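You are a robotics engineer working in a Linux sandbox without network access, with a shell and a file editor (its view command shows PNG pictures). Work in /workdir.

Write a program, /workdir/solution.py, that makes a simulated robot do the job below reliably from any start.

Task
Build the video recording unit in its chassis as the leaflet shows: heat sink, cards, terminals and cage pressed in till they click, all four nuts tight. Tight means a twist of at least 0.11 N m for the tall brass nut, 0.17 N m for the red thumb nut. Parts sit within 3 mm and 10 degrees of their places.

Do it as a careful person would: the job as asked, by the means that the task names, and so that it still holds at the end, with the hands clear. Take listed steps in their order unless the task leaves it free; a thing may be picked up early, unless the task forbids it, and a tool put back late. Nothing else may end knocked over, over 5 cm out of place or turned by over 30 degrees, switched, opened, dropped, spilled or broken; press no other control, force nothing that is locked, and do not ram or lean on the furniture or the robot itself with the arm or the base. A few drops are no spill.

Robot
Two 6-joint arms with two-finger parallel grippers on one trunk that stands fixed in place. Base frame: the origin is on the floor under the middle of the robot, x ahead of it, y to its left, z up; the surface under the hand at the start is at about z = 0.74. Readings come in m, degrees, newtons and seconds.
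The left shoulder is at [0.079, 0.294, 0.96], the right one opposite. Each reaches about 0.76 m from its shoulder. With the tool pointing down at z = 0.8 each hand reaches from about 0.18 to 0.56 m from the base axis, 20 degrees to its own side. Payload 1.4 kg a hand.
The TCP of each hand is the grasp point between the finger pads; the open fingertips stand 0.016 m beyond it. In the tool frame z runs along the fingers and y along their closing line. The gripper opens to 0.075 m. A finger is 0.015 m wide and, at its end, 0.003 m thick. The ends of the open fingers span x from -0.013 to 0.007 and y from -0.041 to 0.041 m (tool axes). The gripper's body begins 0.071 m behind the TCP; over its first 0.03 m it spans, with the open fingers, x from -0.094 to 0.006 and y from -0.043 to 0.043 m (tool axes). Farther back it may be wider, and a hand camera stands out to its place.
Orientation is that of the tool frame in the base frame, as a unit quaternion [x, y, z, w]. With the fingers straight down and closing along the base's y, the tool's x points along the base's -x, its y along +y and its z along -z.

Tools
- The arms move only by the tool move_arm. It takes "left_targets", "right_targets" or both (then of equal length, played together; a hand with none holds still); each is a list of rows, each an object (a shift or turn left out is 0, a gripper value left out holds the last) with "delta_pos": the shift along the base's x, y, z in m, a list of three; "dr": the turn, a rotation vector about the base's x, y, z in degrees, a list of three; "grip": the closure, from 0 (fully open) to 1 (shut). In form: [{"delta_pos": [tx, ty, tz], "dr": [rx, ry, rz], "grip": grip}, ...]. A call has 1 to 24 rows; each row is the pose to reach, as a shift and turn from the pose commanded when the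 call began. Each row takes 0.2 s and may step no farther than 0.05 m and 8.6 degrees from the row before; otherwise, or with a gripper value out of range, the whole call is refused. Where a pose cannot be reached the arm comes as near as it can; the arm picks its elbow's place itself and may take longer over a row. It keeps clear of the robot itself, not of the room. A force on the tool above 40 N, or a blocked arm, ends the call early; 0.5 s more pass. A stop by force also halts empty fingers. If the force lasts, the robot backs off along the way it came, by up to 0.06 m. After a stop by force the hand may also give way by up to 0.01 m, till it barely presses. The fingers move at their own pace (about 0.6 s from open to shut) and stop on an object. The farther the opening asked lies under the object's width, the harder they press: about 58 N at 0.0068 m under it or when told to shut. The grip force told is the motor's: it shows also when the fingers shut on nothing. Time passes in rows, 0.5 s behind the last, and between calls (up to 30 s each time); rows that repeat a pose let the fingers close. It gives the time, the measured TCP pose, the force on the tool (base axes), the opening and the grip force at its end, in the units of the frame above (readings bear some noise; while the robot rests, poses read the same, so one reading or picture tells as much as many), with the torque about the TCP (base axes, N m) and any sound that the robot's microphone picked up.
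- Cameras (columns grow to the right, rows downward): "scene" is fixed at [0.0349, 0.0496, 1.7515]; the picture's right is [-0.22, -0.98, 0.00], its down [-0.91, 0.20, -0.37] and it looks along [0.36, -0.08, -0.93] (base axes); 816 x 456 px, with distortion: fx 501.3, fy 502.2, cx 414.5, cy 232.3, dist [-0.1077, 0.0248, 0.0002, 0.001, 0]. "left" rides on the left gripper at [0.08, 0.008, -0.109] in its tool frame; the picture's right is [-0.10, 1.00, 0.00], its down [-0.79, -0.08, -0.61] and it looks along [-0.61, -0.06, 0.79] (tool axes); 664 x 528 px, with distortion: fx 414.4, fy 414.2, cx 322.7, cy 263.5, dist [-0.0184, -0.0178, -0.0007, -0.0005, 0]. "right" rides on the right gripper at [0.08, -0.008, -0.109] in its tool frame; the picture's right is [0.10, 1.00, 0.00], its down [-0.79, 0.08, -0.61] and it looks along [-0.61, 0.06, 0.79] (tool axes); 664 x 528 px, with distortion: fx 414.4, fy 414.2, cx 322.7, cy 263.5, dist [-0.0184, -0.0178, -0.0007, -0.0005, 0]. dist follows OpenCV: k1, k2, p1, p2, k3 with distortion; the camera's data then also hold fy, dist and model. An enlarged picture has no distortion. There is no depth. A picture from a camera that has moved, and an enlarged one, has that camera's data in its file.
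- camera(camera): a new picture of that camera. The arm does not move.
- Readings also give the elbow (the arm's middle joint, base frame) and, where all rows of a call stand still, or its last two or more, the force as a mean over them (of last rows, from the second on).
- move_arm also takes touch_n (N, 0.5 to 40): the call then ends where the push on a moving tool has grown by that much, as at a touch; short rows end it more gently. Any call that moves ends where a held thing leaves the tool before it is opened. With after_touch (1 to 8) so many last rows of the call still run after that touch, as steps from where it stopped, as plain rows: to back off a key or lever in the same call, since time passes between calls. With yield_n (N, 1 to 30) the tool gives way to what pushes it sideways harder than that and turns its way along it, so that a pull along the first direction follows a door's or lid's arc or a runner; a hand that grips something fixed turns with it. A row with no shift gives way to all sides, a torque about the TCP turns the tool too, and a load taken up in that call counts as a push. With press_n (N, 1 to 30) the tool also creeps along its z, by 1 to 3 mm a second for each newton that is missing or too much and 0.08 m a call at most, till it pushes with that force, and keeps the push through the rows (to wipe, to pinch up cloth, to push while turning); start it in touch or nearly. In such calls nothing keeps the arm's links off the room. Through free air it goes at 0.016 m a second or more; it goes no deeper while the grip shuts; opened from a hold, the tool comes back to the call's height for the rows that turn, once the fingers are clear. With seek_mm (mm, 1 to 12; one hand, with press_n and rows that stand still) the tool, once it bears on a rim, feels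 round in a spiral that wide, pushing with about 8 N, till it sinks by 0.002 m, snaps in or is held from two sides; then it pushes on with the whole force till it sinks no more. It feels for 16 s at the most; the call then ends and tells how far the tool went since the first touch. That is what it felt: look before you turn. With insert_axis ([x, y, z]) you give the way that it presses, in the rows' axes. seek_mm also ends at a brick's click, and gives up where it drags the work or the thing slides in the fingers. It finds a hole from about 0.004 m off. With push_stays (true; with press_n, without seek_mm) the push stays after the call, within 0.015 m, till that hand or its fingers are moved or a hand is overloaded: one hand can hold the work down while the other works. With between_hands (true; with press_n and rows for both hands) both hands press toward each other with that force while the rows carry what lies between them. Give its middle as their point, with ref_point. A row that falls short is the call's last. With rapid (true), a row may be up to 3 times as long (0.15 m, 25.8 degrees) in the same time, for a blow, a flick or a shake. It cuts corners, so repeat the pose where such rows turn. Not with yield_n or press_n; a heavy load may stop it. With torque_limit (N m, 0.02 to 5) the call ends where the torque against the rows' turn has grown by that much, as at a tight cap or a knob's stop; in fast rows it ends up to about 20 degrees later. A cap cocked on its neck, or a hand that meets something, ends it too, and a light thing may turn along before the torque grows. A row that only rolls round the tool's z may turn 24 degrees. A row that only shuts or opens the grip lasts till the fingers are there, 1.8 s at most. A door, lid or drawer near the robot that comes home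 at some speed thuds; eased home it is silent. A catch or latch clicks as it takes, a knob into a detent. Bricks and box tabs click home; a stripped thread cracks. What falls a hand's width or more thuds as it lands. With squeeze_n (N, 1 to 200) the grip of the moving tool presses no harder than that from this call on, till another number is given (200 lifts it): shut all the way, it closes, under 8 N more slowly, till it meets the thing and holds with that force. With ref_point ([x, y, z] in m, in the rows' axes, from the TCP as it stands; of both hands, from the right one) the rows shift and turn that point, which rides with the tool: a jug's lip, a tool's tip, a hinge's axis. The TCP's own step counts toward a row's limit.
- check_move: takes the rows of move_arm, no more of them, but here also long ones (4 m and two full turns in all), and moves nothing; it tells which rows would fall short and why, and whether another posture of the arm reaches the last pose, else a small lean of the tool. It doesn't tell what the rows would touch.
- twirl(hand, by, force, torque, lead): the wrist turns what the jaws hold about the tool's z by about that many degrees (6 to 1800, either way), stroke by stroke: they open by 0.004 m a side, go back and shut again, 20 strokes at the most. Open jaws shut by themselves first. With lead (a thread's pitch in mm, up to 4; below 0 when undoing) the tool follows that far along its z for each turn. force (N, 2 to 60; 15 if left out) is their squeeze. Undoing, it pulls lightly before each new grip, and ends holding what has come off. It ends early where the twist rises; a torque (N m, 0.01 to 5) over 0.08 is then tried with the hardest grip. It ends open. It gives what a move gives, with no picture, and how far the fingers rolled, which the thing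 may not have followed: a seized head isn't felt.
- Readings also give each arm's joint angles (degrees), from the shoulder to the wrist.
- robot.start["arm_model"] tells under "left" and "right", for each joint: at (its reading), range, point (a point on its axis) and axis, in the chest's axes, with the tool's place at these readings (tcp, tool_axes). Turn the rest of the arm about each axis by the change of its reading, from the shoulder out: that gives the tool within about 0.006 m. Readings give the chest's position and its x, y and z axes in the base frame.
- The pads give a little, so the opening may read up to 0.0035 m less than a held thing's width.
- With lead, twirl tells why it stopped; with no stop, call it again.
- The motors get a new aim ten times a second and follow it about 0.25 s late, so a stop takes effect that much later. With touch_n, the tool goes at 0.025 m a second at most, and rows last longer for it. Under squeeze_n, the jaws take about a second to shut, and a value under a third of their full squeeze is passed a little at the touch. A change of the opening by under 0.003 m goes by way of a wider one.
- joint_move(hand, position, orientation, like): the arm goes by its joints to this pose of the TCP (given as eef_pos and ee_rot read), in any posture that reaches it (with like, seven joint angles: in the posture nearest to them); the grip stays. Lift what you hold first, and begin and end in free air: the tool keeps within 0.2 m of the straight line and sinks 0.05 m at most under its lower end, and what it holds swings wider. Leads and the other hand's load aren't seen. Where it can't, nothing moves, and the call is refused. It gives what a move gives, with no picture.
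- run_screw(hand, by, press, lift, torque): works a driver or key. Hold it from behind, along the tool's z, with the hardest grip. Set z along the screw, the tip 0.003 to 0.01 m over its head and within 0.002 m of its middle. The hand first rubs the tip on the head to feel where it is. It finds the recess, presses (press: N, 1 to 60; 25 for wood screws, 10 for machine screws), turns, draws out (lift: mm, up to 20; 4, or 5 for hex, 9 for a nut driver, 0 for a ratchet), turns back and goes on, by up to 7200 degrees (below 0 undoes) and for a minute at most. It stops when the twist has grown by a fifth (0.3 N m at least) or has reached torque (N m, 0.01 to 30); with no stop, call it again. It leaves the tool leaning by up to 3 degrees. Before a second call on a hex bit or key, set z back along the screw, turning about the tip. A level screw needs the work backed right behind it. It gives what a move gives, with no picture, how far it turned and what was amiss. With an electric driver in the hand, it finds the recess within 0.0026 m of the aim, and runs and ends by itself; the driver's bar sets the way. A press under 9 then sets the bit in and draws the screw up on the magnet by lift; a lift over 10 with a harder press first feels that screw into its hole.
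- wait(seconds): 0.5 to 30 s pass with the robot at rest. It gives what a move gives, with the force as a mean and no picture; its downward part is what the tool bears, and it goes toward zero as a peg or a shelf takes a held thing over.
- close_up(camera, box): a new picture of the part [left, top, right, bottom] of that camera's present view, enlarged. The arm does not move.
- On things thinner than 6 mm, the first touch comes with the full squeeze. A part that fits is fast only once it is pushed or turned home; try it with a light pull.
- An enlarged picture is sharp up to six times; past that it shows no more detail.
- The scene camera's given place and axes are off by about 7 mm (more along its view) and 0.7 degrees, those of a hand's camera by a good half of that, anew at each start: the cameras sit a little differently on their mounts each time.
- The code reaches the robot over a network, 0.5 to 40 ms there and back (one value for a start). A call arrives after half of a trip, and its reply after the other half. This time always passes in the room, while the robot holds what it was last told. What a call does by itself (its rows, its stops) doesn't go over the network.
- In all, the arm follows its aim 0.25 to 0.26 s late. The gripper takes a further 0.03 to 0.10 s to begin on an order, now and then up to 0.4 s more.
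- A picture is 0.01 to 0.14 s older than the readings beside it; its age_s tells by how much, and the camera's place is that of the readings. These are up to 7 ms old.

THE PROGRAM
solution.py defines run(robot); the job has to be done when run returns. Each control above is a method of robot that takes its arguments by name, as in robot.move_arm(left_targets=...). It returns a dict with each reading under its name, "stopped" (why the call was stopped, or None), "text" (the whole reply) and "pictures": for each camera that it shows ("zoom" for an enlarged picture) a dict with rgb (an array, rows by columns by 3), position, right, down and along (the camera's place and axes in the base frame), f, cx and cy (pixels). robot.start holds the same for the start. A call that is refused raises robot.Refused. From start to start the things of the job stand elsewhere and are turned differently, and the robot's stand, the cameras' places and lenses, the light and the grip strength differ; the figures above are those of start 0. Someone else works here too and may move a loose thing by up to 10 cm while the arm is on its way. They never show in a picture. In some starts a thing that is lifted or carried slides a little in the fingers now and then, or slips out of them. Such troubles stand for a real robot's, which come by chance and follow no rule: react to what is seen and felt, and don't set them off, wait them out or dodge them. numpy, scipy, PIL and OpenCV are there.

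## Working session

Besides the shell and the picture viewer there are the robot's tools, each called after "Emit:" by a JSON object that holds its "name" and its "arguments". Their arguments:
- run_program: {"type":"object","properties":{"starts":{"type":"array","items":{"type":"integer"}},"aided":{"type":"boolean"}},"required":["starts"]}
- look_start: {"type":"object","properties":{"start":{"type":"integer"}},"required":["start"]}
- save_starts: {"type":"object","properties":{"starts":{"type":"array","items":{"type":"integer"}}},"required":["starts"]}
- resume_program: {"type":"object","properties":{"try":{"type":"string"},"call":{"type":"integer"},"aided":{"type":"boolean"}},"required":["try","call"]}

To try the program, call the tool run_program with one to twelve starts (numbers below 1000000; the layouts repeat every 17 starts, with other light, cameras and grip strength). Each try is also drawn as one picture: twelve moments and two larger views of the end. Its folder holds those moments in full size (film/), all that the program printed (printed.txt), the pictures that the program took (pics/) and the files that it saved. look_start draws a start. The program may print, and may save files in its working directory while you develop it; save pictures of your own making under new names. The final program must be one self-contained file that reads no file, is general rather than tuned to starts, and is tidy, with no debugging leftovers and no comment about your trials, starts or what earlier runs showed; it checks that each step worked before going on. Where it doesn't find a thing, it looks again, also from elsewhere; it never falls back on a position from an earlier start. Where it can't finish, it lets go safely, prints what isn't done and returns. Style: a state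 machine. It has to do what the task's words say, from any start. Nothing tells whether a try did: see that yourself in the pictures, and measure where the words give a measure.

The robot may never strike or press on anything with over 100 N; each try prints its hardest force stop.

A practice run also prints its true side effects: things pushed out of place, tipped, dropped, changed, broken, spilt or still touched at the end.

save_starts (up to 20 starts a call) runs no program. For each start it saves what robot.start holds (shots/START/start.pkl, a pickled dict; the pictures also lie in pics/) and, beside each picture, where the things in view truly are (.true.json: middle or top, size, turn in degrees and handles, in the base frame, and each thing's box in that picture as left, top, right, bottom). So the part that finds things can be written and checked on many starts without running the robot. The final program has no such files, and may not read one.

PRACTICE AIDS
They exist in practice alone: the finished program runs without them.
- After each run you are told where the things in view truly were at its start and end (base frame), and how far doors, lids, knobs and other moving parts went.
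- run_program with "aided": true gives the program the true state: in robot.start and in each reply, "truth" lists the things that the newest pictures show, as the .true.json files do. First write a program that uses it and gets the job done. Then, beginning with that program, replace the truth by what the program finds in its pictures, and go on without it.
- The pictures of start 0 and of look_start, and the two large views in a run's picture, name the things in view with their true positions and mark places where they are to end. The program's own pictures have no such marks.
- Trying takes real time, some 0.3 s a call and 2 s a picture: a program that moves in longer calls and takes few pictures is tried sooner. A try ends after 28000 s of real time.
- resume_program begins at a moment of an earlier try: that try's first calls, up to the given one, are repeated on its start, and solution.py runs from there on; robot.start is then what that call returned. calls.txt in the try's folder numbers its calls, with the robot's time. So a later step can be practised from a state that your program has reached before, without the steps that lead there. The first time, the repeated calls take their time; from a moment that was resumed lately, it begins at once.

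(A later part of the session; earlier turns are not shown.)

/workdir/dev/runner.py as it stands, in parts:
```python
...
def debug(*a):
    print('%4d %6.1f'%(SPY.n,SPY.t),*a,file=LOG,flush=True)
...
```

Emit:
{"name": "run_program", "arguments": {"starts": [18,19,24,3,8,9,15,16,21,22,23,30], "aided": true}}

```text
start 18: the program ran to its end; ended at 1424 s after 1020 calls; force stops 1, the hardest at 40 N; side effects: none; picture: runs/027_start18/film.png
truly, at the start (base frame, m): main board middle [0.642, 0.267, 0.765], turned -90.0 degrees; coin cell middle [0.439, 0.115, 0.76], turned -90.0 degrees; cooling fan middle [0.377, 0.276, 0.77], turned 167.0 degrees; dust filter middle [0.415, 0.055, 0.778], turned -90.0 degrees; video disk middle [0.45, -0.12, 0.785], turned -90.0 degrees; video disk middle [0.45, -0.185, 0.785], turned -90.0 degrees; recorder lid middle [0.61, -0.181, 0.791], turned 89.0 degrees; tall brass nut middle [0.518, 0.045, 0.761], turned 176.0 degrees; tall brass nut middle [0.669, 0.182, 0.761], turned -133.0 degrees; heat sink middle [0.604, 0.168, 0.759], turned -80.0 degrees; memory card middle [0.535, 0.205, 0.764], turned -90.0 degrees; power card middle [0.361, 0.189, 0.755], turned -23.0 degrees; alarm terminal middle [0.486, 0.325, 0.759], turned 62.0 degrees; alarm terminal middle [0.338, 0.331, 0.752], turned -158.0 degrees; disk cage middle [0.357, -0.001, 0.77], turned -178.0 degrees; red thumb nut middle [0.328, -0.108, 0.747], turned 143.0 degrees
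truly, at the end (base frame, m): recorder lid middle [0.609, 0.038, 0.811], turned -90.0 degrees; red thumb nut middle [0.662, 0.013, 0.846], turned 86.0 degrees; red thumb nut middle [0.556, 0.013, 0.846], turned -9.0 degrees; red t-shirt middle [0.47, -0.47, 0.773]; grey washing basket middle [0.48, -0.476, 0.76], turned -90.0 degrees
skipped [] left []
calls 1020 t 1423.5 pics 259

start 19: the program ran to its end; ended at 2115 s after 1450 calls; force stops 0; side effects: nvr lid is still touched; picture: runs/027_start19/film.png
truly, at the start (base frame, m): main board middle [0.636, 0.11, 0.765], turned -22.0 degrees; coin cell middle [0.44, -0.035, 0.76], turned -90.0 degrees; cooling fan middle [0.334, -0.329, 0.765], turned 158.0 degrees; dust filter middle [0.415, -0.095, 0.778], turned -90.0 degrees; video disk middle [0.45, -0.27, 0.785], turned -90.0 degrees; video disk middle [0.45, -0.335, 0.785], turned -90.0 degrees; recorder lid middle [0.618, -0.338, 0.791], turned -90.0 degrees; tall brass nut middle [0.74, 0.107, 0.751], turned -59.0 degrees; tall brass nut middle [0.478, -0.086, 0.761], turned 90.0 degrees; heat sink middle [0.51, 0.19, 0.757], turned -45.0 degrees; memory card middle [0.535, 0.055, 0.764], turned -90.0 degrees; power card middle [0.413, 0.198, 0.747], turned -108.0 degrees; alarm terminal middle [0.337, 0.017, 0.749], turned 120.0 degrees; alarm terminal middle [0.442, -0.078, 0.759], turned 163.0 degrees; disk cage middle [0.346, -0.12, 0.768], turned 11.0 degrees; red thumb nut middle [0.408, -0.222, 0.757], turned -37.0 degrees
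truly, at the end (base frame, m): main board middle [0.619, -0.078, 0.767], turned -89.0 degrees; coin cell middle [0.604, -0.119, 0.771], turned -89.0 degrees; cooling fan middle [0.561, -0.073, 0.776], turned 90.0 degrees; dust filter middle [0.553, -0.073, 0.784], turned -90.0 degrees; video disk middle [0.609, -0.158, 0.794], turned -90.0 degrees; recorder lid middle [0.61, -0.113, 0.821], turned -90.0 degrees; tall brass nut middle [0.639, -0.118, 0.777], turned -66.0 degrees; heat sink middle [0.615, -0.074, 0.772], turned -90.0 degrees; memory card middle [0.535, 0.055, 0.764], turned -90.0 degrees; power card middle [0.629, -0.035, 0.778], turned -89.0 degrees; alarm terminal middle [0.655, -0.088, 0.771], turned 90.0 degrees; disk cage middle [0.609, -0.173, 0.776], turned -90.0 degrees; red thumb nut middle [0.408, -0.222, 0.757], turned -37.0 degrees; red thumb nut middle [0.383, -0.411, 0.757], turned 144.0 degrees; recorder chassis middle [0.609, -0.113, 0.797], turned -90.0 degrees; recorder kit board middle [0.53, -0.13, 0.752], turned -90.0 degrees
skipped ['brass nut', 'memory card'] left ['lid', 'red nut', 'red nut']
calls 1450 t 2115.0 pics 470

start 24: the program ran to its end; ended at 1283 s after 902 calls; force stops 0; side effects: none; picture: runs/027_start24/film.png
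truly, at the start (base frame, m): main board middle [0.642, 0.267, 0.765], turned -90.0 degrees; coin cell middle [0.439, 0.115, 0.76], turned -90.0 degrees; cooling fan middle [0.475, 0.012, 0.77], turned -170.0 degrees; dust filter middle [0.415, 0.055, 0.778], turned -90.0 degrees; video disk middle [0.45, -0.12, 0.785], turned -90.0 degrees; video disk middle [0.45, -0.185, 0.785], turned -90.0 degrees; recorder lid middle [0.618, -0.188, 0.791], turned -90.0 degrees; tall brass nut middle [0.528, 0.274, 0.761], turned 63.0 degrees; tall brass nut middle [0.414, 0.344, 0.751], turned 59.0 degrees; heat sink middle [0.384, 0.213, 0.759], turned -167.0 degrees; memory card middle [0.535, 0.205, 0.764], turned -90.0 degrees; power card middle [0.346, 0.135, 0.756], turned -170.0 degrees; alarm terminal middle [0.335, 0.313, 0.745], turned -87.0 degrees; disk cage middle [0.383, -0.015, 0.77], turned -92.0 degrees; red thumb nut middle [0.336, -0.151, 0.747], turned -171.0 degrees; red thumb nut middle [0.471, -0.04, 0.757], turned -18.0 degrees
truly, at the end (base frame, m): main board middle [0.619, 0.073, 0.767], turned -89.0 degrees; coin cell middle [0.604, 0.032, 0.771], turned -89.0 degrees; cooling fan middle [0.562, 0.078, 0.776], turned -91.0 degrees; dust filter middle [0.551, 0.078, 0.784], turned -90.0 degrees; video disk middle [0.608, -0.007, 0.794], turned -90.0 degrees; video disk middle [0.608, -0.039, 0.794], turned -90.0 degrees; recorder lid middle [0.636, -0.183, 0.791], turned -90.0 degrees; tall brass nut middle [0.639, 0.033, 0.777], turned -125.0 degrees; tall brass nut middle [0.585, 0.113, 0.776], turned 18.0 degrees; heat sink middle [0.615, 0.077, 0.772], turned -89.0 degrees; memory card middle [0.581, 0.064, 0.776], turned -89.0 degrees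; power card middle [0.628, 0.116, 0.778], turned -89.0 degrees; alarm terminal middle [0.655, 0.063, 0.771], turned 91.0 degrees; alarm terminal middle [0.655, 0.095, 0.771], turned -89.0 degrees; disk cage middle [0.609, -0.022, 0.776], turned -90.0 degrees; red thumb nut middle [0.556, 0.013, 0.846], turned -155.0 degrees
skipped ['lid'] left []
calls 902 t 1283.0 pics 225

start 3: the program ran to its end; ended at 2077 s after 1216 calls; force stops 0; side effects: none; picture: runs/027_start3/film.png
truly, at the start (base frame, m): main board middle [0.492, 0.317, 0.765], turned -90.0 degrees; coin cell middle [0.289, 0.165, 0.76], turned -90.0 degrees; cooling fan middle [0.246, 0.309, 0.77], turned -88.0 degrees; dust filter middle [0.265, 0.105, 0.778], turned -90.0 degrees; video disk middle [0.3, -0.07, 0.785], turned -90.0 degrees; video disk middle [0.3, -0.135, 0.785], turned -90.0 degrees; recorder lid middle [0.468, -0.138, 0.791], turned -90.0 degrees; tall brass nut middle [0.24, 0.199, 0.761], turned -166.0 degrees; tall brass nut middle [0.244, 0.419, 0.751], turned -77.0 degrees; heat sink middle [0.238, 0.253, 0.759], turned 35.0 degrees; memory card middle [0.385, 0.255, 0.764], turned -90.0 degrees; power card middle [0.31, 0.394, 0.75], turned -112.0 degrees; alarm terminal middle [0.321, 0.331, 0.759], turned 95.0 degrees; alarm terminal middle [0.329, 0.195, 0.759], turned 149.0 degrees; disk cage middle [0.3, 0.015, 0.77], turned -90.0 degrees; red thumb nut middle [0.206, -0.008, 0.757], turned -171.0 degrees
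truly, at the end (base frame, m): recorder lid middle [0.458, 0.088, 0.811], turned -90.0 degrees; red thumb nut middle [0.512, 0.063, 0.842], turned -135.0 degrees; red thumb nut middle [0.406, 0.063, 0.842], turned -169.0 degrees; red t-shirt middle [0.32, -0.42, 0.773]; grey washing basket middle [0.33, -0.426, 0.76], turned -90.0 degrees; teal t-shirt middle [0.574, 0.551, 0.772]; cream washing basket middle [0.585, 0.56, 0.76], turned -90.0 degrees
skipped [] left []
calls 1216 t 2076.9 pics 234

start 8: the program ran to its end; ended at 2109 s after 1254 calls; force stops 1, the hardest at 40 N; side effects: nvr lid nut is still touched; picture: runs/027_start8/film.png
truly, at the start (base frame, m): main board middle [0.592, 0.167, 0.765], turned -90.0 degrees; coin cell middle [0.389, 0.015, 0.76], turned -90.0 degrees; cooling fan middle [0.397, 0.274, 0.76], turned 54.0 degrees; dust filter middle [0.365, -0.045, 0.778], turned -90.0 degrees; video disk middle [0.4, -0.22, 0.785], turned -90.0 degrees; video disk middle [0.4, -0.285, 0.785], turned -90.0 degrees; recorder lid middle [0.568, -0.288, 0.791], turned -90.0 degrees; tall brass nut middle [0.374, 0.092, 0.761], turned -154.0 degrees; tall brass nut middle [0.447, 0.132, 0.761], turned -70.0 degrees; heat sink middle [0.465, 0.275, 0.749], turned 62.0 degrees; memory card middle [0.485, 0.105, 0.764], turned -90.0 degrees; power card middle [0.312, 0.134, 0.755], turned -59.0 degrees; alarm terminal middle [0.52, 0.083, 0.759], turned 162.0 degrees; alarm terminal middle [0.369, 0.132, 0.759], turned 168.0 degrees; disk cage middle [0.312, -0.075, 0.77], turned 5.0 degrees; red thumb nut middle [0.391, -0.339, 0.757], turned 19.0 degrees
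truly, at the end (base frame, m): main board middle [0.569, -0.026, 0.767], turned -90.0 degrees; cooling fan middle [0.511, -0.022, 0.776], turned 90.0 degrees; dust filter middle [0.501, -0.022, 0.784], turned -90.0 degrees; video disk middle [0.559, -0.106, 0.794], turned -90.0 degrees; video disk middle [0.559, -0.137, 0.794], turned -90.0 degrees; recorder lid middle [0.617, -0.065, 0.824], turned -102.0 degrees; heat sink middle [0.565, -0.022, 0.772], turned 90.0 degrees; memory card middle [0.531, -0.034, 0.776], turned -90.0 degrees; power card middle [0.579, 0.017, 0.778], turned -89.0 degrees; alarm terminal middle [0.605, -0.004, 0.771], turned -91.0 degrees; disk cage middle [0.559, -0.122, 0.776], turned -90.0 degrees; red thumb nut middle [0.391, -0.339, 0.757], turned 19.0 degrees; red thumb nut middle [0.506, -0.086, 0.847], turned 66.0 degrees; recorder kit board middle [0.48, -0.08, 0.752], turned -90.0 degrees; recorder chassis middle [0.559, -0.062, 0.797], turned -90.0 degrees; recorder leaflet middle [0.779, -0.106, 0.873], turned -91.0 degrees
skipped ['brass nut', 'lid', 'red nut'] left ['red nut']
calls 1254 t 2108.6 pics 357

start 9: the program ran to its end; ended at 2110 s after 1288 calls; force stops 0; side effects: nvr lid nut is still touched; picture: runs/027_start9/film.png
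truly, at the start (base frame, m): main board middle [0.577, 0.227, 0.765], turned -70.0 degrees; coin cell middle [0.389, 0.065, 0.76], turned -90.0 degrees; cooling fan middle [0.291, 0.235, 0.766], turned 1.0 degrees; dust filter middle [0.365, 0.005, 0.778], turned -90.0 degrees; video disk middle [0.4, -0.17, 0.785], turned -90.0 degrees; video disk middle [0.4, -0.235, 0.785], turned -90.0 degrees; recorder lid middle [0.568, -0.238, 0.791], turned -90.0 degrees; tall brass nut middle [0.369, 0.182, 0.761], turned -24.0 degrees; tall brass nut middle [0.344, 0.239, 0.761], turned 151.0 degrees; heat sink middle [0.313, 0.135, 0.759], turned 147.0 degrees; memory card middle [0.485, 0.155, 0.764], turned -90.0 degrees; power card middle [0.426, 0.346, 0.756], turned 119.0 degrees; alarm terminal middle [0.27, 0.083, 0.749], turned -90.0 degrees; alarm terminal middle [0.313, 0.039, 0.759], turned -17.0 degrees; disk cage middle [0.351, -0.088, 0.77], turned 16.0 degrees; red thumb nut middle [0.424, -0.272, 0.757], turned 83.0 degrees
truly, at the end (base frame, m): main board middle [0.57, 0.022, 0.767], turned -90.0 degrees; coin cell middle [0.554, -0.019, 0.771], turned -90.0 degrees; cooling fan middle [0.513, 0.027, 0.776], turned -91.0 degrees; dust filter middle [0.502, 0.028, 0.784], turned -91.0 degrees; video disk middle [0.559, -0.056, 0.794], turned -90.0 degrees; video disk middle [0.559, -0.089, 0.794], turned -90.0 degrees; recorder lid middle [0.561, -0.012, 0.811], turned -90.0 degrees; tall brass nut middle [0.537, 0.063, 0.773], turned -155.0 degrees; tall brass nut middle [0.59, -0.018, 0.773], turned 163.0 degrees; heat sink middle [0.566, 0.026, 0.772], turned -90.0 degrees; memory card middle [0.532, 0.014, 0.776], turned -89.0 degrees;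 power card middle [0.58, 0.065, 0.778], turned 89.0 degrees; alarm terminal middle [0.606, 0.011, 0.771], turned -90.0 degrees; alarm terminal middle [0.606, 0.043, 0.771], turned 90.0 degrees; disk cage middle [0.56, -0.073, 0.776], turned -90.0 degrees; red thumb nut middle [0.613, -0.037, 0.842], turned 20.0 degrees
skipped [] left ['red nut']
calls 1288 t 2109.6 pics 213

start 15: the program ran to its end; ended at 2103 s after 1343 calls; force stops 0; side effects: nvr lid nut is still touched; picture: runs/027_start15/film.png
truly, at the start (base frame, m): main board middle [0.579, 0.114, 0.765], turned 167.0 degrees; coin cell middle [0.39, -0.035, 0.76], turned -90.0 degrees; cooling fan middle [0.465, -0.059, 0.77], turned -128.0 degrees; dust filter middle [0.365, -0.095, 0.778], turned -90.0 degrees; video disk middle [0.4, -0.27, 0.785], turned -90.0 degrees; video disk middle [0.4, -0.335, 0.785], turned -90.0 degrees; recorder lid middle [0.568, -0.338, 0.791], turned -90.0 degrees; tall brass nut middle [0.493, 0.004, 0.761], turned -84.0 degrees; tall brass nut middle [0.441, 0.09, 0.761], turned 30.0 degrees; heat sink middle [0.348, 0.053, 0.759], turned 107.0 degrees; memory card middle [0.485, 0.055, 0.764], turned -90.0 degrees; power card middle [0.423, 0.173, 0.755], turned -95.0 degrees; alarm terminal middle [0.292, 0.014, 0.749], turned 52.0 degrees; alarm terminal middle [0.288, 0.084, 0.749], turned -21.0 degrees; disk cage middle [0.4, -0.185, 0.77], turned -90.0 degrees; red thumb nut middle [0.348, -0.426, 0.757], turned 129.0 degrees
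truly, at the end (base frame, m): main board middle [0.569, -0.078, 0.767], turned -90.0 degrees; cooling fan middle [0.511, -0.073, 0.776], turned -90.0 degrees; dust filter middle [0.501, -0.073, 0.784], turned -90.0 degrees; video disk middle [0.558, -0.157, 0.794], turned -90.0 degrees; video disk middle [0.558, -0.189, 0.794], turned -90.0 degrees; recorder lid middle [0.558, -0.112, 0.811], turned -90.0 degrees; tall brass nut middle [0.535, -0.038, 0.773], turned 160.0 degrees; heat sink middle [0.565, -0.074, 0.772], turned 90.0 degrees; power card middle [0.579, -0.036, 0.778], turned -90.0 degrees; disk cage middle [0.559, -0.173, 0.776], turned -90.0 degrees; red thumb nut middle [0.612, -0.138, 0.842], turned 151.0 degrees; red thumb nut middle [0.506, -0.138, 0.844], turned -13.0 degrees; recorder kit board middle [0.479, -0.13, 0.752], turned -90.0 degrees; recorder chassis middle [0.559, -0.113, 0.797], turned -90.0 degrees; recorder leaflet middle [0.778, -0.109, 0.873], turned -88.0 degrees
skipped [] left ['red nut']
calls 1343 t 2103.3 pics 219

start 16: the program ran to its end; ended at 2103 s after 1304 calls; force stops 0; side effects: nvr lid nut is still touched; picture: runs/027_start16/film.png
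truly, at the start (base frame, m): main board middle [0.592, 0.167, 0.765], turned -90.0 degrees; coin cell middle [0.389, 0.015, 0.76], turned -90.0 degrees; cooling fan middle [0.427, -0.339, 0.77], turned 96.0 degrees; dust filter middle [0.365, -0.045, 0.778], turned -90.0 degrees; video disk middle [0.4, -0.22, 0.785], turned -90.0 degrees; video disk middle [0.4, -0.285, 0.785], turned -90.0 degrees; recorder lid middle [0.568, -0.288, 0.791], turned -90.0 degrees; tall brass nut middle [0.426, 0.112, 0.761], turned -86.0 degrees; tall brass nut middle [0.345, 0.004, 0.761], turned 69.0 degrees; heat sink middle [0.434, 0.261, 0.749], turned 140.0 degrees; memory card middle [0.485, 0.105, 0.764], turned -90.0 degrees; power card middle [0.316, -0.062, 0.755], turned 30.0 degrees; alarm terminal middle [0.37, 0.077, 0.759], turned 40.0 degrees; alarm terminal middle [0.289, -0.133, 0.745], turned 61.0 degrees; disk cage middle [0.401, -0.114, 0.77], turned -86.0 degrees; red thumb nut middle [0.293, -0.307, 0.752], turned -87.0 degrees
truly, at the end (base frame, m): main board middle [0.57, -0.026, 0.767], turned -90.0 degrees; coin cell middle [0.555, -0.067, 0.771], turned -90.0 degrees; dust filter middle [0.501, -0.022, 0.784], turned -90.0 degrees; video disk middle [0.558, -0.106, 0.794], turned -90.0 degrees; video disk middle [0.558, -0.138, 0.794], turned -90.0 degrees; recorder lid middle [0.558, -0.062, 0.811], turned -90.0 degrees; tall brass nut middle [0.589, -0.067, 0.773], turned 175.0 degrees; tall brass nut middle [0.535, 0.013, 0.773], turned -30.0 degrees; heat sink middle [0.566, -0.022, 0.772], turned 90.0 degrees; memory card middle [0.532, -0.034, 0.776], turned -90.0 degrees; power card middle [0.579, 0.017, 0.778], turned -90.0 degrees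; alarm terminal middle [0.606, -0.004, 0.771], turned -90.0 degrees; disk cage middle [0.559, -0.122, 0.776], turned -90.0 degrees; red thumb nut middle [0.293, -0.307, 0.752], turned -87.0 degrees; red thumb nut middle [0.612, -0.086, 0.845], turned 12.0 degrees; recorder chassis middle [0.559, -0.062, 0.797], turned -90.0 degrees
skipped [] left ['red nut', 'red nut']
calls 1304 t 2103.4 pics 246

start 21: the program ran to its end; ended at 2108 s after 1369 calls; force stops 0; side effects: nvr lid nut is still touched; picture: runs/027_start21/film.png
truly, at the start (base frame, m): main board middle [0.563, 0.079, 0.765], turned -180.0 degrees; coin cell middle [0.389, -0.035, 0.76], turned -90.0 degrees; cooling fan middle [0.455, 0.144, 0.77], turned -2.0 degrees; dust filter middle [0.365, -0.095, 0.778], turned -90.0 degrees; video disk middle [0.4, -0.27, 0.785], turned -90.0 degrees; video disk middle [0.4, -0.335, 0.785], turned -90.0 degrees; recorder lid middle [0.568, -0.338, 0.791], turned -90.0 degrees; tall brass nut middle [0.309, -0.111, 0.761], turned 106.0 degrees; tall brass nut middle [0.366, -0.234, 0.761], turned 95.0 degrees; heat sink middle [0.443, 0.247, 0.749], turned 45.0 degrees; memory card middle [0.485, 0.055, 0.764], turned -90.0 degrees; power card middle [0.291, -0.065, 0.756], turned -18.0 degrees; alarm terminal middle [0.345, 0.199, 0.749], turned -7.0 degrees; alarm terminal middle [0.324, 0.021, 0.759], turned 45.0 degrees; disk cage middle [0.4, -0.185, 0.77], turned -90.0 degrees; red thumb nut middle [0.325, -0.394, 0.757], turned 66.0 degrees
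truly, at the end (base frame, m): main board middle [0.569, -0.078, 0.767], turned -90.0 degrees; coin cell middle [0.553, -0.118, 0.771], turned -90.0 degrees; cooling fan middle [0.512, -0.073, 0.776], turned 90.0 degrees; recorder lid middle [0.559, -0.112, 0.811], turned -90.0 degrees; tall brass nut middle [0.535, -0.038, 0.773], turned 116.0 degrees; tall brass nut middle [0.589, -0.118, 0.773], turned 82.0 degrees; heat sink middle [0.565, -0.074, 0.772], turned 90.0 degrees; memory card middle [0.531, -0.086, 0.776], turned -90.0 degrees; power card middle [0.579, -0.034, 0.778], turned -90.0 degrees; alarm terminal middle [0.605, -0.088, 0.771], turned -90.0 degrees; alarm terminal middle [0.605, -0.056, 0.771], turned -90.0 degrees; disk cage middle [0.559, -0.173, 0.776], turned -90.0 degrees; red thumb nut middle [0.612, -0.137, 0.845], turned -76.0 degrees; red thumb nut middle [0.416, -0.449, 0.749], turned -157.0 degrees; recorder chassis middle [0.559, -0.113, 0.797], turned -90.0 degrees; recorder leaflet middle [0.773, -0.167, 0.873], turned -91.0 degrees
skipped [] left ['red nut', 'red nut']
calls 1369 t 2108.3 pics 218

start 22: the program ran to its end; ended at 2102 s after 1305 calls; force stops 0; side effects: nvr lid nut is still touched; picture: runs/027_start22/film.png
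truly, at the start (base frame, m): main board middle [0.566, 0.188, 0.765], turned -13.0 degrees; coin cell middle [0.389, 0.015, 0.76], turned -90.0 degrees; cooling fan middle [0.354, 0.247, 0.76], turned 24.0 degrees; dust filter middle [0.365, -0.045, 0.778], turned -90.0 degrees; video disk middle [0.4, -0.22, 0.785], turned -90.0 degrees; video disk middle [0.4, -0.285, 0.785], turned -90.0 degrees; recorder lid middle [0.568, -0.288, 0.791], turned -90.0 degrees; tall brass nut middle [0.479, 0.241, 0.751], turned 0.0 degrees; tall brass nut middle [0.312, 0.082, 0.761], turned -37.0 degrees; heat sink middle [0.298, 0.036, 0.757], turned 128.0 degrees; memory card middle [0.485, 0.105, 0.764], turned -90.0 degrees; power card middle [0.441, 0.223, 0.755], turned 76.0 degrees; alarm terminal middle [0.434, 0.295, 0.749], turned -174.0 degrees; alarm terminal middle [0.41, -0.055, 0.76], turned -75.0 degrees; disk cage middle [0.4, -0.135, 0.77], turned -90.0 degrees; red thumb nut middle [0.42, -0.323, 0.757], turned -15.0 degrees
truly, at the end (base frame, m): main board middle [0.57, -0.026, 0.767], turned -90.0 degrees; coin cell middle [0.554, -0.067, 0.771], turned -90.0 degrees; cooling fan middle [0.511, -0.022, 0.776], turned 90.0 degrees; recorder lid middle [0.558, -0.061, 0.811], turned -90.0 degrees; tall brass nut middle [0.589, -0.067, 0.773], turned -28.0 degrees; tall brass nut middle [0.535, 0.013, 0.773], turned -38.0 degrees; heat sink middle [0.566, -0.022, 0.772], turned -90.0 degrees; memory card middle [0.531, -0.034, 0.776], turned -89.0 degrees; power card middle [0.58, 0.016, 0.778], turned 90.0 degrees; alarm terminal middle [0.605, -0.036, 0.772], turned -91.0 degrees; alarm terminal middle [0.606, -0.004, 0.771], turned -90.0 degrees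; disk cage middle [0.559, -0.122, 0.776], turned -90.0 degrees; red thumb nut middle [0.506, -0.086, 0.844], turned -101.0 degrees; red thumb nut middle [0.612, -0.086, 0.842], turned 87.0 degrees; recorder chassis middle [0.559, -0.062, 0.797], turned -90.0 degrees; recorder kit board middle [0.479, -0.08, 0.752], turned -90.0 degrees
skipped [] left ['red nut']
calls 1305 t 2102.4 pics 228

start 23: the program ran to its end; ended at 2102 s after 1296 calls; force stops 0; side effects: nvr lid nut is still touched; picture: runs/027_start23/film.png
truly, at the start (base frame, m): main board middle [0.542, 0.217, 0.765], turned -90.0 degrees; coin cell middle [0.339, 0.065, 0.76], turned -90.0 degrees; cooling fan middle [0.268, 0.188, 0.77], turned -16.0 degrees; dust filter middle [0.315, 0.005, 0.778], turned -90.0 degrees; video disk middle [0.35, -0.17, 0.785], turned -90.0 degrees; video disk middle [0.35, -0.235, 0.785], turned -90.0 degrees; recorder lid middle [0.518, -0.238, 0.791], turned -90.0 degrees; tall brass nut middle [0.299, 0.073, 0.761], turned -145.0 degrees; tall brass nut middle [0.376, 0.042, 0.761], turned -106.0 degrees; heat sink middle [0.352, 0.289, 0.756], turned 83.0 degrees; memory card middle [0.435, 0.155, 0.764], turned -90.0 degrees; power card middle [0.245, -0.049, 0.748], turned 5.0 degrees; alarm terminal middle [0.463, 0.214, 0.759], turned 105.0 degrees; alarm terminal middle [0.235, 0.165, 0.745], turned -95.0 degrees; disk cage middle [0.35, -0.085, 0.77], turned -90.0 degrees; red thumb nut middle [0.321, -0.363, 0.754], turned 146.0 degrees
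truly, at the end (base frame, m): main board middle [0.519, 0.023, 0.767], turned -90.0 degrees; coin cell middle [0.504, -0.017, 0.771], turned -90.0 degrees; cooling fan middle [0.462, 0.027, 0.776], turned -90.0 degrees; dust filter middle [0.453, 0.028, 0.784], turned -90.0 degrees; video disk middle [0.508, -0.057, 0.794], turned -90.0 degrees; video disk middle [0.508, -0.089, 0.794], turned -90.0 degrees; recorder lid middle [0.509, -0.011, 0.811], turned -90.0 degrees; tall brass nut middle [0.539, -0.017, 0.773], turned 165.0 degrees; tall brass nut middle [0.485, 0.063, 0.773], turned -38.0 degrees; heat sink middle [0.515, 0.027, 0.772], turned -90.0 degrees; memory card middle [0.481, 0.015, 0.776], turned -90.0 degrees; power card middle [0.529, 0.065, 0.778], turned -90.0 degrees; alarm terminal middle [0.555, 0.045, 0.771], turned 90.0 degrees; alarm terminal middle [0.555, 0.013, 0.771], turned 89.0 degrees; disk cage middle [0.509, -0.072, 0.776], turned -90.0 degrees; red thumb nut middle [0.456, -0.037, 0.846], turned -39.0 degrees
skipped [] left ['red nut']
calls 1296 t 2102.4 pics 290

start 30: the program ran to its end; ended at 2102 s after 1382 calls; force stops 0; side effects: nvr filter is still touched; picture: runs/027_start30/film.png
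truly, at the start (base frame, m): main board middle [0.239, 0.235, 0.76], turned 57.0 degrees; coin cell middle [0.289, 0.115, 0.76], turned -90.0 degrees; cooling fan middle [0.18, -0.072, 0.76], turned 109.0 degrees; dust filter middle [0.265, 0.055, 0.778], turned -90.0 degrees; video disk middle [0.3, -0.12, 0.785], turned -90.0 degrees; video disk middle [0.3, -0.185, 0.785], turned -90.0 degrees; recorder lid middle [0.468, -0.188, 0.791], turned -90.0 degrees; tall brass nut middle [0.401, 0.253, 0.761], turned 90.0 degrees; tall brass nut middle [0.367, 0.385, 0.751], turned -138.0 degrees; heat sink middle [0.218, 0.365, 0.749], turned -48.0 degrees; memory card middle [0.385, 0.205, 0.764], turned -90.0 degrees; power card middle [0.19, 0.056, 0.748], turned 0.0 degrees; alarm terminal middle [0.324, 0.351, 0.745], turned -12.0 degrees; alarm terminal middle [0.297, 0.034, 0.759], turned 117.0 degrees; disk cage middle [0.3, -0.035, 0.77], turned -90.0 degrees; red thumb nut middle [0.187, -0.164, 0.747], turned -80.0 degrees
truly, at the end (base frame, m): main board middle [0.429, 0.044, 0.773], turned -11.0 degrees; coin cell middle [0.466, 0.021, 0.777], turned -11.0 degrees; cooling fan middle [0.18, -0.072, 0.76], turned 109.0 degrees; dust filter middle [0.403, 0.077, 0.822], turned -91.0 degrees; video disk middle [0.3, -0.12, 0.785], turned -90.0 degrees; video disk middle [0.3, -0.185, 0.785], turned -90.0 degrees; recorder lid middle [0.468, -0.188, 0.791], turned -90.0 degrees; tall brass nut middle [0.383, 0.019, 0.778], turned 108.0 degrees; tall brass nut middle [0.472, 0.056, 0.779], turned -164.0 degrees; heat sink middle [0.425, 0.041, 0.778], turned 168.0 degrees; memory card middle [0.43, 0.005, 0.782], turned -12.0 degrees; power card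 middle [0.389, 0.063, 0.783], turned -11.0 degrees; alarm terminal middle [0.446, 0.078, 0.777], turned -11.0 degrees; alarm terminal middle [0.415, 0.084, 0.777], turned 169.0 degrees; disk cage middle [0.3, -0.035, 0.77], turned -90.0 degrees; red thumb nut middle [0.187, -0.164, 0.747], turned -80.0 degrees
skipped ['fan'] left ['filter', 'cage', 'disk', 'disk', 'lid', 'red nut', 'red nut']
calls 1382 t 2102.1 pics 424
```

```bash
cd /workdir; cat > dev/ov.sh <<'EOF'
#!/bin/bash
# ov.sh RUN : step times and troubles
for d in /workdir/runs/$1_start*; do echo -n "${d##*start}: "; awk '/ == /{printf "%s@%d ", substr($4,1,4), $2} /TROUBLE/{s=$0; sub(/.*TROUBLE in /,"",s); gsub(/the /,"",s); printf "{%d %s} ", $1, substr(s,1,34)} /GIVE UP/{printf "{%d GIVEUP} ",$1} /no plan/{printf "{%d noplan} ",$1} /^ *[0-9]+ +[0-9.]+ end /{printf "END %d %s %s", $2,$7,$8}' $d/debug.txt | cut -c1-${W:-900}; echo; done
EOF
chmod +x dev/ov.sh; dev/ov.sh 027 | grep -v '^$'
```

```text
15: boar@69 {66 carry: arm was stopped on its way} bras@182 bras@757 coin@1062 heat@1095 powe@1129 memo@1181 term@1237 term@1305 fan@1342 filt@1374 cage@1410 disk@1452 disk@1515 lid@1557 red@1642 red@1939 END 2103 cpu 290
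16: boar@73 {57 carry: arm was stopped on its way} bras@160 bras@784 coin@1103 heat@1142 powe@1191 memo@1273 term@1322 term@1528 fan@1584 filt@1676 cage@1725 disk@1765 disk@1818 lid@1861 red@1952 END 2103 cpu 369
18: boar@43 bras@106 bras@193 coin@288 heat@346 powe@379 memo@495 term@545 term@620 fan@718 filt@754 cage@793 {576 align: arm was stopped} disk@878 disk@924 lid@961 {697 carry: arm was stopped on its way} {760 lower: lid does not go in} {784 lower: lid does not go in} {804 lower: lid does not go in} {861 lower: lid does not go in} red@1232 red@1319 all@1417 END 1423 cpu 348
19: boar@84 bras@172 bras@259 {187 noplan} {200 noplan} {280 grip: fingers did not close on bra} {292 grip: fingers did not close on bra} {302 noplan} {311 noplan} {373 noplan} {373 GIVEUP} coin@661 heat@708 powe@826 memo@973 {624 press: memory card does not click} {645 press: memory card does not click} {684 press: memory card does not click} {710 lower: memory card does not go in} {729 lower: memory card does not go in} {753 lower: memory card does not go in} {773 lower: memory card does not go in} {794 lower: memory card does not go in} {812 lower: memory card does not go in} {830 lower: memory card does not go in} {848 lower: memory card does not go in} {866 lower: memory card does not go in} {884 lower: memory card does not go in} {906 lower: memory card does not go in} {924 lower: memory card does not go in} {944 lower: memory card does not go in} {970 lower: memory card does not go in
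21: boar@105 bras@163 bras@982 coin@1298 heat@1339 powe@1423 memo@1471 term@1521 term@1592 fan@1663 filt@1705 cage@1743 disk@1785 disk@1835 lid@1871 red@1958 END 2108 cpu 262
22: boar@90 bras@148 bras@659 coin@979 heat@1015 powe@1064 memo@1143 term@1190 term@1261 fan@1336 filt@1367 cage@1419 disk@1465 {962 lower: disk does not go in} disk@1534 lid@1573 red@1613 red@1924 END 2102 cpu 298
23: boar@63 bras@129 bras@490 coin@815 heat@851 powe@911 memo@1005 term@1057 term@1098 fan@1212 filt@1259 cage@1304 disk@1350 disk@1398 lid@1435 {930 lower: lid does not go in} {950 lower: lid does not go in} red@1540 red@1873 END 2102 cpu 343
24: boar@50 bras@117 bras@195 coin@287 heat@351 powe@386 memo@435 term@485 term@613 fan@685 filt@725 cage@763 disk@820 disk@872 lid@915 {636 grip: fingers did not close on lid} {647 grip: fingers did not close on lid} {670 grip: fingers did not close on lid} {687 grip: fingers did not close on lid} {701 grip: fingers did not get round pa} {726 grip: fingers did not close on lid} {733 noplan} {733 GIVEUP} red@1055 {788 turn_nut: arm was stopped at nut} red@1189 all@1277 END 1283 cpu 327
3: boar@108 bras@175 bras@558 coin@897 heat@924 powe@968 memo@1056 term@1103 term@1139 fan@1186 filt@1219 cage@1261 disk@1304 disk@1343 lid@1376 red@1423 red@1739 all@2071 END 2076 cpu 257
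30: boar@103 bras@149 bras@546 coin@830 heat@861 powe@898 memo@1019 term@1067 term@1097 fan@1149 {743 grip: fingers did not close on fan} {906 grip: fingers did not close on fan} {947 carry: arm was stopped on its way} {1015 grip: fingers did not get round pa} {1046 carry: arm was stopped on its way} {1048 GIVEUP} filt@1710 {1086 lower: filter does not go in} {1115 lower: filter does not go in} {1144 lower: filter does not go in} {1160 lower: filter does not go in} {1219 lower: filter does not go in} {1239 lower: filter does not go in} {1269 lower: filter does not go in} {1299 lower: filter does not go in} {1349 lower: filter does not go in} {1378 lower: filter does not go in} END 2102 cpu 370
8: boar@81 bras@128 {108 align: arm was stopped} bras@647 {484 GIVEUP} coin@764 heat@797 powe@830 memo@879 term@924 {632 grip: fingers did not get round pa} term@1030 fan@1075 filt@1111 cage@1148 disk@1204 disk@1251 lid@1294 {939 grip: fingers did not get round pa} {1029 align: arm was stopped} {1086 noplan} {1086 GIVEUP} red@1609 {1095 noplan} {1103 noplan} {1113 noplan} {1134 noplan} {1189 noplan} {1201 noplan} {1201 GIVEUP} red@2039 END 2108 cpu 700
9: boar@82 bras@128 bras@513 coin@1025 heat@1096 powe@1142 memo@1201 term@1249 term@1317 fan@1381 filt@1447 cage@1497 disk@1553 disk@1608 lid@1648 red@1699 {1202 turn_nut: fingers did not close on} red@2091 END 2109 cpu 312
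```

```bash
cd /workdir && grep -v "lead\|settle\|search \|  direct" runs/027_start30/debug.txt | awk '$1>=66 && $1<=135' | sed -e 's/  */ /g' -e 's/\[ /[/g' | cut -c1-170 | head -60
```

```text
 68 112.3 true [-221.0, 197.8, 10.0] yaw 57.0 tilt 4 [-2.0, 22.0]
 68 112.3 register 0.79 n664 shift 1.5 miss [-1.5 0.8 2.1 -0.2 0.2 -0. ] 
 68 112.3 seen 0.77 c0.64 s0.77 moved 1.9 0.5
 71 117.0 at grip: miss [-0.4 0.4 -0.4] 0.3 force [0.7 -0.4 1. ]
 72 118.0 closed: width 16.8 of 18.0 squeeze 50.0 miss [-0.1 -0.3 -0.1]
 79 128.5 true [13.0, 42.8, 42.0] yaw -90.0 tilt 0 [34.0, 50.0]
 79 128.5 register 0.76 n383 shift 1.3 miss [-0.4 1.3 -0.7 0.1 -0.1 0.2] 
 79 128.5 held 0.65/0.66 e314/316 from anchor [-0.3 -0.1 -0.3 0.1 0.2 -0. ] 
 84 133.0 true [10.0, 34.8, 33.0] yaw -90.0 tilt 0 [25.0, 40.0]
 84 133.0 register 0.70 n392 shift 1.2 miss [-0. 0.9 -0.4 0.2 0.1 -0. ] 
 84 133.0 held 0.65/0.65 e310/315 from anchor [-0.3 -0.1 -0.3 0.1 0.2 -0. ] 
 86 137.2 lowered to 5.0: [-0.5 0.2 4. 0.3 0.2 0. ] 
 89 140.1 push 2: off [-0.3 0.5 -0.7] turn [0.1 0.2 0. ] F [-1.6 0.2 1.1] w 16.8 
 91 140.1 true [9.0, 34.8, 18.0] yaw -90.0 tilt 0 [10.0, 25.0]
 91 140.1 register 0.69 n388 shift 1.2 miss [-0.2 0.1 0.6 0.3 -0. -0.1] 
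 91 140.1 held 0.65/0.66 e307/314 from anchor [-0.3 -0.1 -0.3 0.1 0.3 -0.1] 
 91 140.1 seen at [-0.5 -0.1 0.1 0.3 0.2 -0.1]
 99 149.3 true [10.0, 33.8, 17.0] yaw -90.0 tilt 0 [10.0, 25.0]
 99 149.3 register 0.73 n507 shift 1.1 miss [-0.9 -0.8 -0. 0.1 -0. -0.1] 
 99 149.3 seated 0.75 c0.49 s0.50 n1351 off [0.1 -0.4 0.4 0.5 0.1 0.1]
 99 149.3 == brass nut [30. -5. 11.6]
 99 149.3 plan 1.3 left w16 lean 9>9 onto seat [-96. 348. 1.] > [30. -5. 12.]
 99 149.3 slow plan 7.7
 103 165.2 true [-59.0, 215.8, 11.0] yaw 90.0 tilt 0 [0.0, 22.0]
 103 165.2 true [-93.0, 347.8, 1.0] yaw -138.0 tilt 0 [-10.0, 12.0]
 103 165.2 register 0.76 n298 shift 1.4 miss [0.5 0.6 0.9 -0.1 -0. -0.2] 
 103 165.2 seen 0.84 c0.88 s1.00 moved 3.2 0.9
 107 171.1 at grip: miss [-0.3 0.1 0.1] 0.2 force [-0.2 1. -0.6]
 108 172.0 closed: width 14.4 of 16.0 squeeze 49.6 miss [-0.7 0.2 -0.8]
 113 178.7 true [-59.0, 215.8, 11.0] yaw 90.0 tilt 0 [0.0, 22.0]
 113 178.7 true [36.0, -2.1, 45.0] yaw 177.0 tilt 1 [34.0, 56.0]
 113 178.7 register 0.75 n786 shift 1.2 miss [-1.3 -0.4 0.3 0.1 -0.1 -0.2] 
 113 178.7 held 0.81/0.81 e30/30 from anchor [0.8 0.1 0.5 0.1 -0. 0. ] 
 117 181.6 true [-59.0, 215.8, 11.0] yaw 90.0 tilt 0 [0.0, 22.0]
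 117 181.6 true [32.0, -1.1, 39.0] yaw 177.0 tilt 1 [27.0, 50.0]
 117 181.6 register 0.77 n765 shift 1.2 miss [0. 1.9 0.2 0.3 -0.1 0.1] 
 117 181.6 held 0.77/0.77 e27/27 from anchor [0.9 0. 0.5 -0. -0. 0. ] 
 119 185.3 lowered to 3.5: [1.5 -1.2 11.5 -0.3 -0.1 -0. ] 
 121 187.1 push 2: off [1.4 -0.9 7.5] turn [-0.1 -0.2 -0. ] F [0.8 0.3 4.3] w 14.4 
 123 187.1 true [-59.0, 215.8, 11.0] yaw 90.0 tilt 0 [0.0, 22.0]
 123 187.1 true [32.0, -6.1, 34.0] yaw 177.0 tilt 1 [23.0, 45.0]
 123 187.1 register 0.76 n810 shift 1.1 miss [0.1 0.8 1.7 -0.1 -0.3 0. ] 
 123 187.1 held 0.77/0.77 e27/27 from anchor [0.9 0. 0.5 -0. 0. -0. ] 
 123 187.1 seen at [1.6 -1.6 12.2 -0.4 -0.3 -0. ]
 125 193.2 wiggle: off [-0.1 1.4 -6.7] turn [0.5 0. 0.1] 
 129 196.9 push 2: off [0.2 0.7 1. ] turn [0.4 -0. -0.2] F [1.4 -0.3 3. ] w 14.3 
 131 196.9 true [-59.0, 215.8, 11.0] yaw 90.0 tilt 0 [0.0, 22.0]
 131 196.9 true [30.0, -5.1, 27.0] yaw 176.0 tilt 0 [16.0, 38.0]
 131 196.9 register 0.77 n748 shift 1.1 miss [-0.3 -0. 0.8 -0. -0. 0.2] 
 131 196.9 held 0.76/0.76 e26/26 from anchor [0.8 0. 0.5 0.1 -0.3 0.1] 
 131 196.9 seen at [-0.1 0.2 4.9 0.6 -0.2 -0. ]
```

```bash
cd /workdir && grep -v "settle\|  direct\|register\|   true" runs/027_start30/debug.txt | awk '$1>=725 && $1<=950' | sed -e 's/  */ /g' -e 's/\[ /[/g' | cut -c1-130 | awk '!/lead|rummage|search/ || /: 0\.[6-9]/' | head -70
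```

```text
 730 1201.4 located 0.75 c0.00 s0.00 at [66.7 -55.8 -16.9] up [-0.03 0. 1. ]
 730 1201.4 plan 5.9 right w10 lean 30>30 onto seat [67. -56. 3.] > [-48. 40. 6.]
 733 1207.9 seen 0.79 c-0.27 s0.34 moved 0.7 0.2
 736 1212.1 lead fan at [18. -118. 8.]: 0.83 c0.56 s0.63
 736 1212.1 plan 2.0 right w40 lean 28>15 onto seat [18. -94. 23.] > [-48. 40. 6.]
 739 1215.6 seen 0.86 c0.91 s0.08 moved 7.8 6.1
 742 1220.0 at grip: miss [1. 1.1 1.1] 0.4 force [0.2 -0.1 1.1]
 743 1221.1 closed: width 0.0 of 40.0 squeeze 38.7 miss [2.8 2.2 5.5]
 743 1221.1 TROUBLE in grip: the fingers did not close on the fan
 745 1223.6 plan 1.1 right w40 lean 24>15 onto seat [12. -88. 23.] > [-48. 40. 6.]
 747 1223.6 seen 0.89 c0.83 s0.72 moved 56.8 47.6
 747 1223.6 plan 23.8 right w40 lean 26>30 onto ground [8. -32. 13.] > [-98. 48. -0.]
 747 1223.6 slow plan 12.5
 751 1240.5 seen 0.81 c0.84 s1.00 moved 12.9 10.4
 751 1240.5 plan 8.3 right w40 lean 26>21 onto ground [9. -39. 24.] > [-215. 102. -0.]
 753 1246.5 UNSTEADY right [-0.1 0.1 0.2 -0.2 0.1 -0.1] [0. -0.4 -1.6 0.1 0.1 0. ]
 756 1247.5 seen 0.37 c0.36 s0.60 moved 42.0 74.0
 763 1258.9 rummage fan at [5. -40. 14.]: 0.70 c0.76 s1.00
 770 1272.1 located 0.27 c0.24 s0.15 at [74.2 38.5 8.8] up [0.97 0.23 0.07]
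 776 1281.3 rummage fan at [15. -20. 20.]: 0.71 c0.67 s1.00
 784 1297.1 located 0.39 c0.76 s0.27 at [17.2 27.7 14.2] up [-0.19 0.87 0.45]
 787 1301.0 lead fan at [-20. -118. 8.]: 0.61 c-0.08 s0.91
 793 1310.0 rummage fan at [8. -12. 14.]: 0.76 c0.83 s1.00
 801 1322.7 located 0.39 c0.59 s1.00 at [14.3 -23.8 20.2] up [0.01 0.77 0.64]
 808 1334.0 rummage fan at [8. -18. 14.]: 0.74 c0.68 s1.00
 809 1334.0 rummage fan at [-15. 2. 14.]: 0.61 c0.65 s0.98
 810 1334.0 rummage fan at [-10. -40. 14.]: 0.75 c0.67 s1.00
 811 1334.0 rummage fan at [15. 10. 14.]: 0.77 c0.72 s0.97
 812 1334.0 rummage fan at [-45. -28. 14.]: 0.83 c0.81 s0.88
 820 1353.0 located 0.47 c0.65 s0.24 at [-57.9 -70.9 -11.1] up [-0.06 -0.05 1. ]
 826 1360.9 rummage fan at [-42. -42. 14.]: 0.71 c0.55 s0.87
 833 1369.1 located 0.46 c0.61 s0.26 at [-59.9 -48. -9.7] up [0.03 0. 1. ]
 836 1373.3 lead fan at [-18. -118. 8.]: 0.67 c-0.23 s0.87
 843 1379.5 rummage fan at [-72. -8. 14.]: 0.87 c0.00 s0.00
 845 1379.5 rummage fan at [-10. -50. 14.]: 0.69 c0.88 s1.00
 853 1398.4 located 0.36 c0.85 s0.16 at [10.8 -15.8 -9.2] up [-0.57 0.38 0.73]
 856 1403.0 lead fan at [-20. -118. 8.]: 0.72 c0.49 s0.86
 856 1403.0 plan 3.9 left w10 lean 27>6 onto seat [-19. -94. 26.] > [-48. 40. 6.]
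 861 1415.5 seen 0.80 c-0.21 s0.80 moved 6.5 10.6
 866 1424.3 rummage fan at [-10. -100. 14.]: 0.81 c0.26 s0.97
 874 1440.2 located 0.30 c0.67 s0.86 at [-23.3 -90.8 11. ] up [0.01 0.63 0.78]
 879 1450.0 rummage fan at [-40. -98. 14.]: 0.78 c0.50 s0.67
 886 1463.7 located 0.58 c-0.24 s0.76 at [-24.9 -98. 19.7] up [0.01 1. -0.02]
 892 1473.3 rummage fan at [-30. -88. 14.]: 0.67 c0.70 s1.00
 899 1481.7 located 0.55 c0.49 s0.46 at [-61. -49.9 -9.3] up [-0.06 0.01 1. ]
 899 1481.7 plan 1.7 left w10 lean 7>6 onto seat [-60. -50. 11.] > [-48. 40. 6.]
 903 1487.5 seen 0.77 c0.00 s0.00 moved 0.3 1.4
 905 1490.8 at grip: miss [0.3 -0.2 -0.7] 0.2 force [-1.6 1.4 0.8]
 906 1491.7 closed: width 0.2 of 10.0 squeeze 38.6 miss [2.3 -0.4 -0.3]
 906 1491.7 TROUBLE in grip: the fingers did not close on the fan
 917 1507.3 located 0.35 c0.52 s0.25 at [-57.7 -87.2 -9.4] up [-0.02 0.37 0.93]
 923 1518.8 rummage fan at [-52. -50. 14.]: 0.68 c0.86 s0.90
 933 1536.8 located 0.51 c0.86 s0.03 at [-60.9 -80.7 -19.1] up [0. 0.48 0.88]
 933 1536.8 plan 4.4 left w10 lean 5>24 onto seat [-61. -71. -2.] > [-48. 40. 6.]
 936 1541.6 seen 0.17 c0.00 s0.00 moved 0.3 0.2
 941 1548.2 at grip: miss [0.8 -0.6 0.5] 0.3 force [-1.4 1.7 0.5]
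 942 1549.1 closed: width 10.3 of 10.0 squeeze 50.3 miss [-0.6 -0.3 0.5]
 946 1557.6 !! move_arm stopped in row 20 (left hand): the held thing left the tool; the commanded pose is now the measured one
 947 1558.6 TROUBLE in carry: the arm was stopped on its way
```

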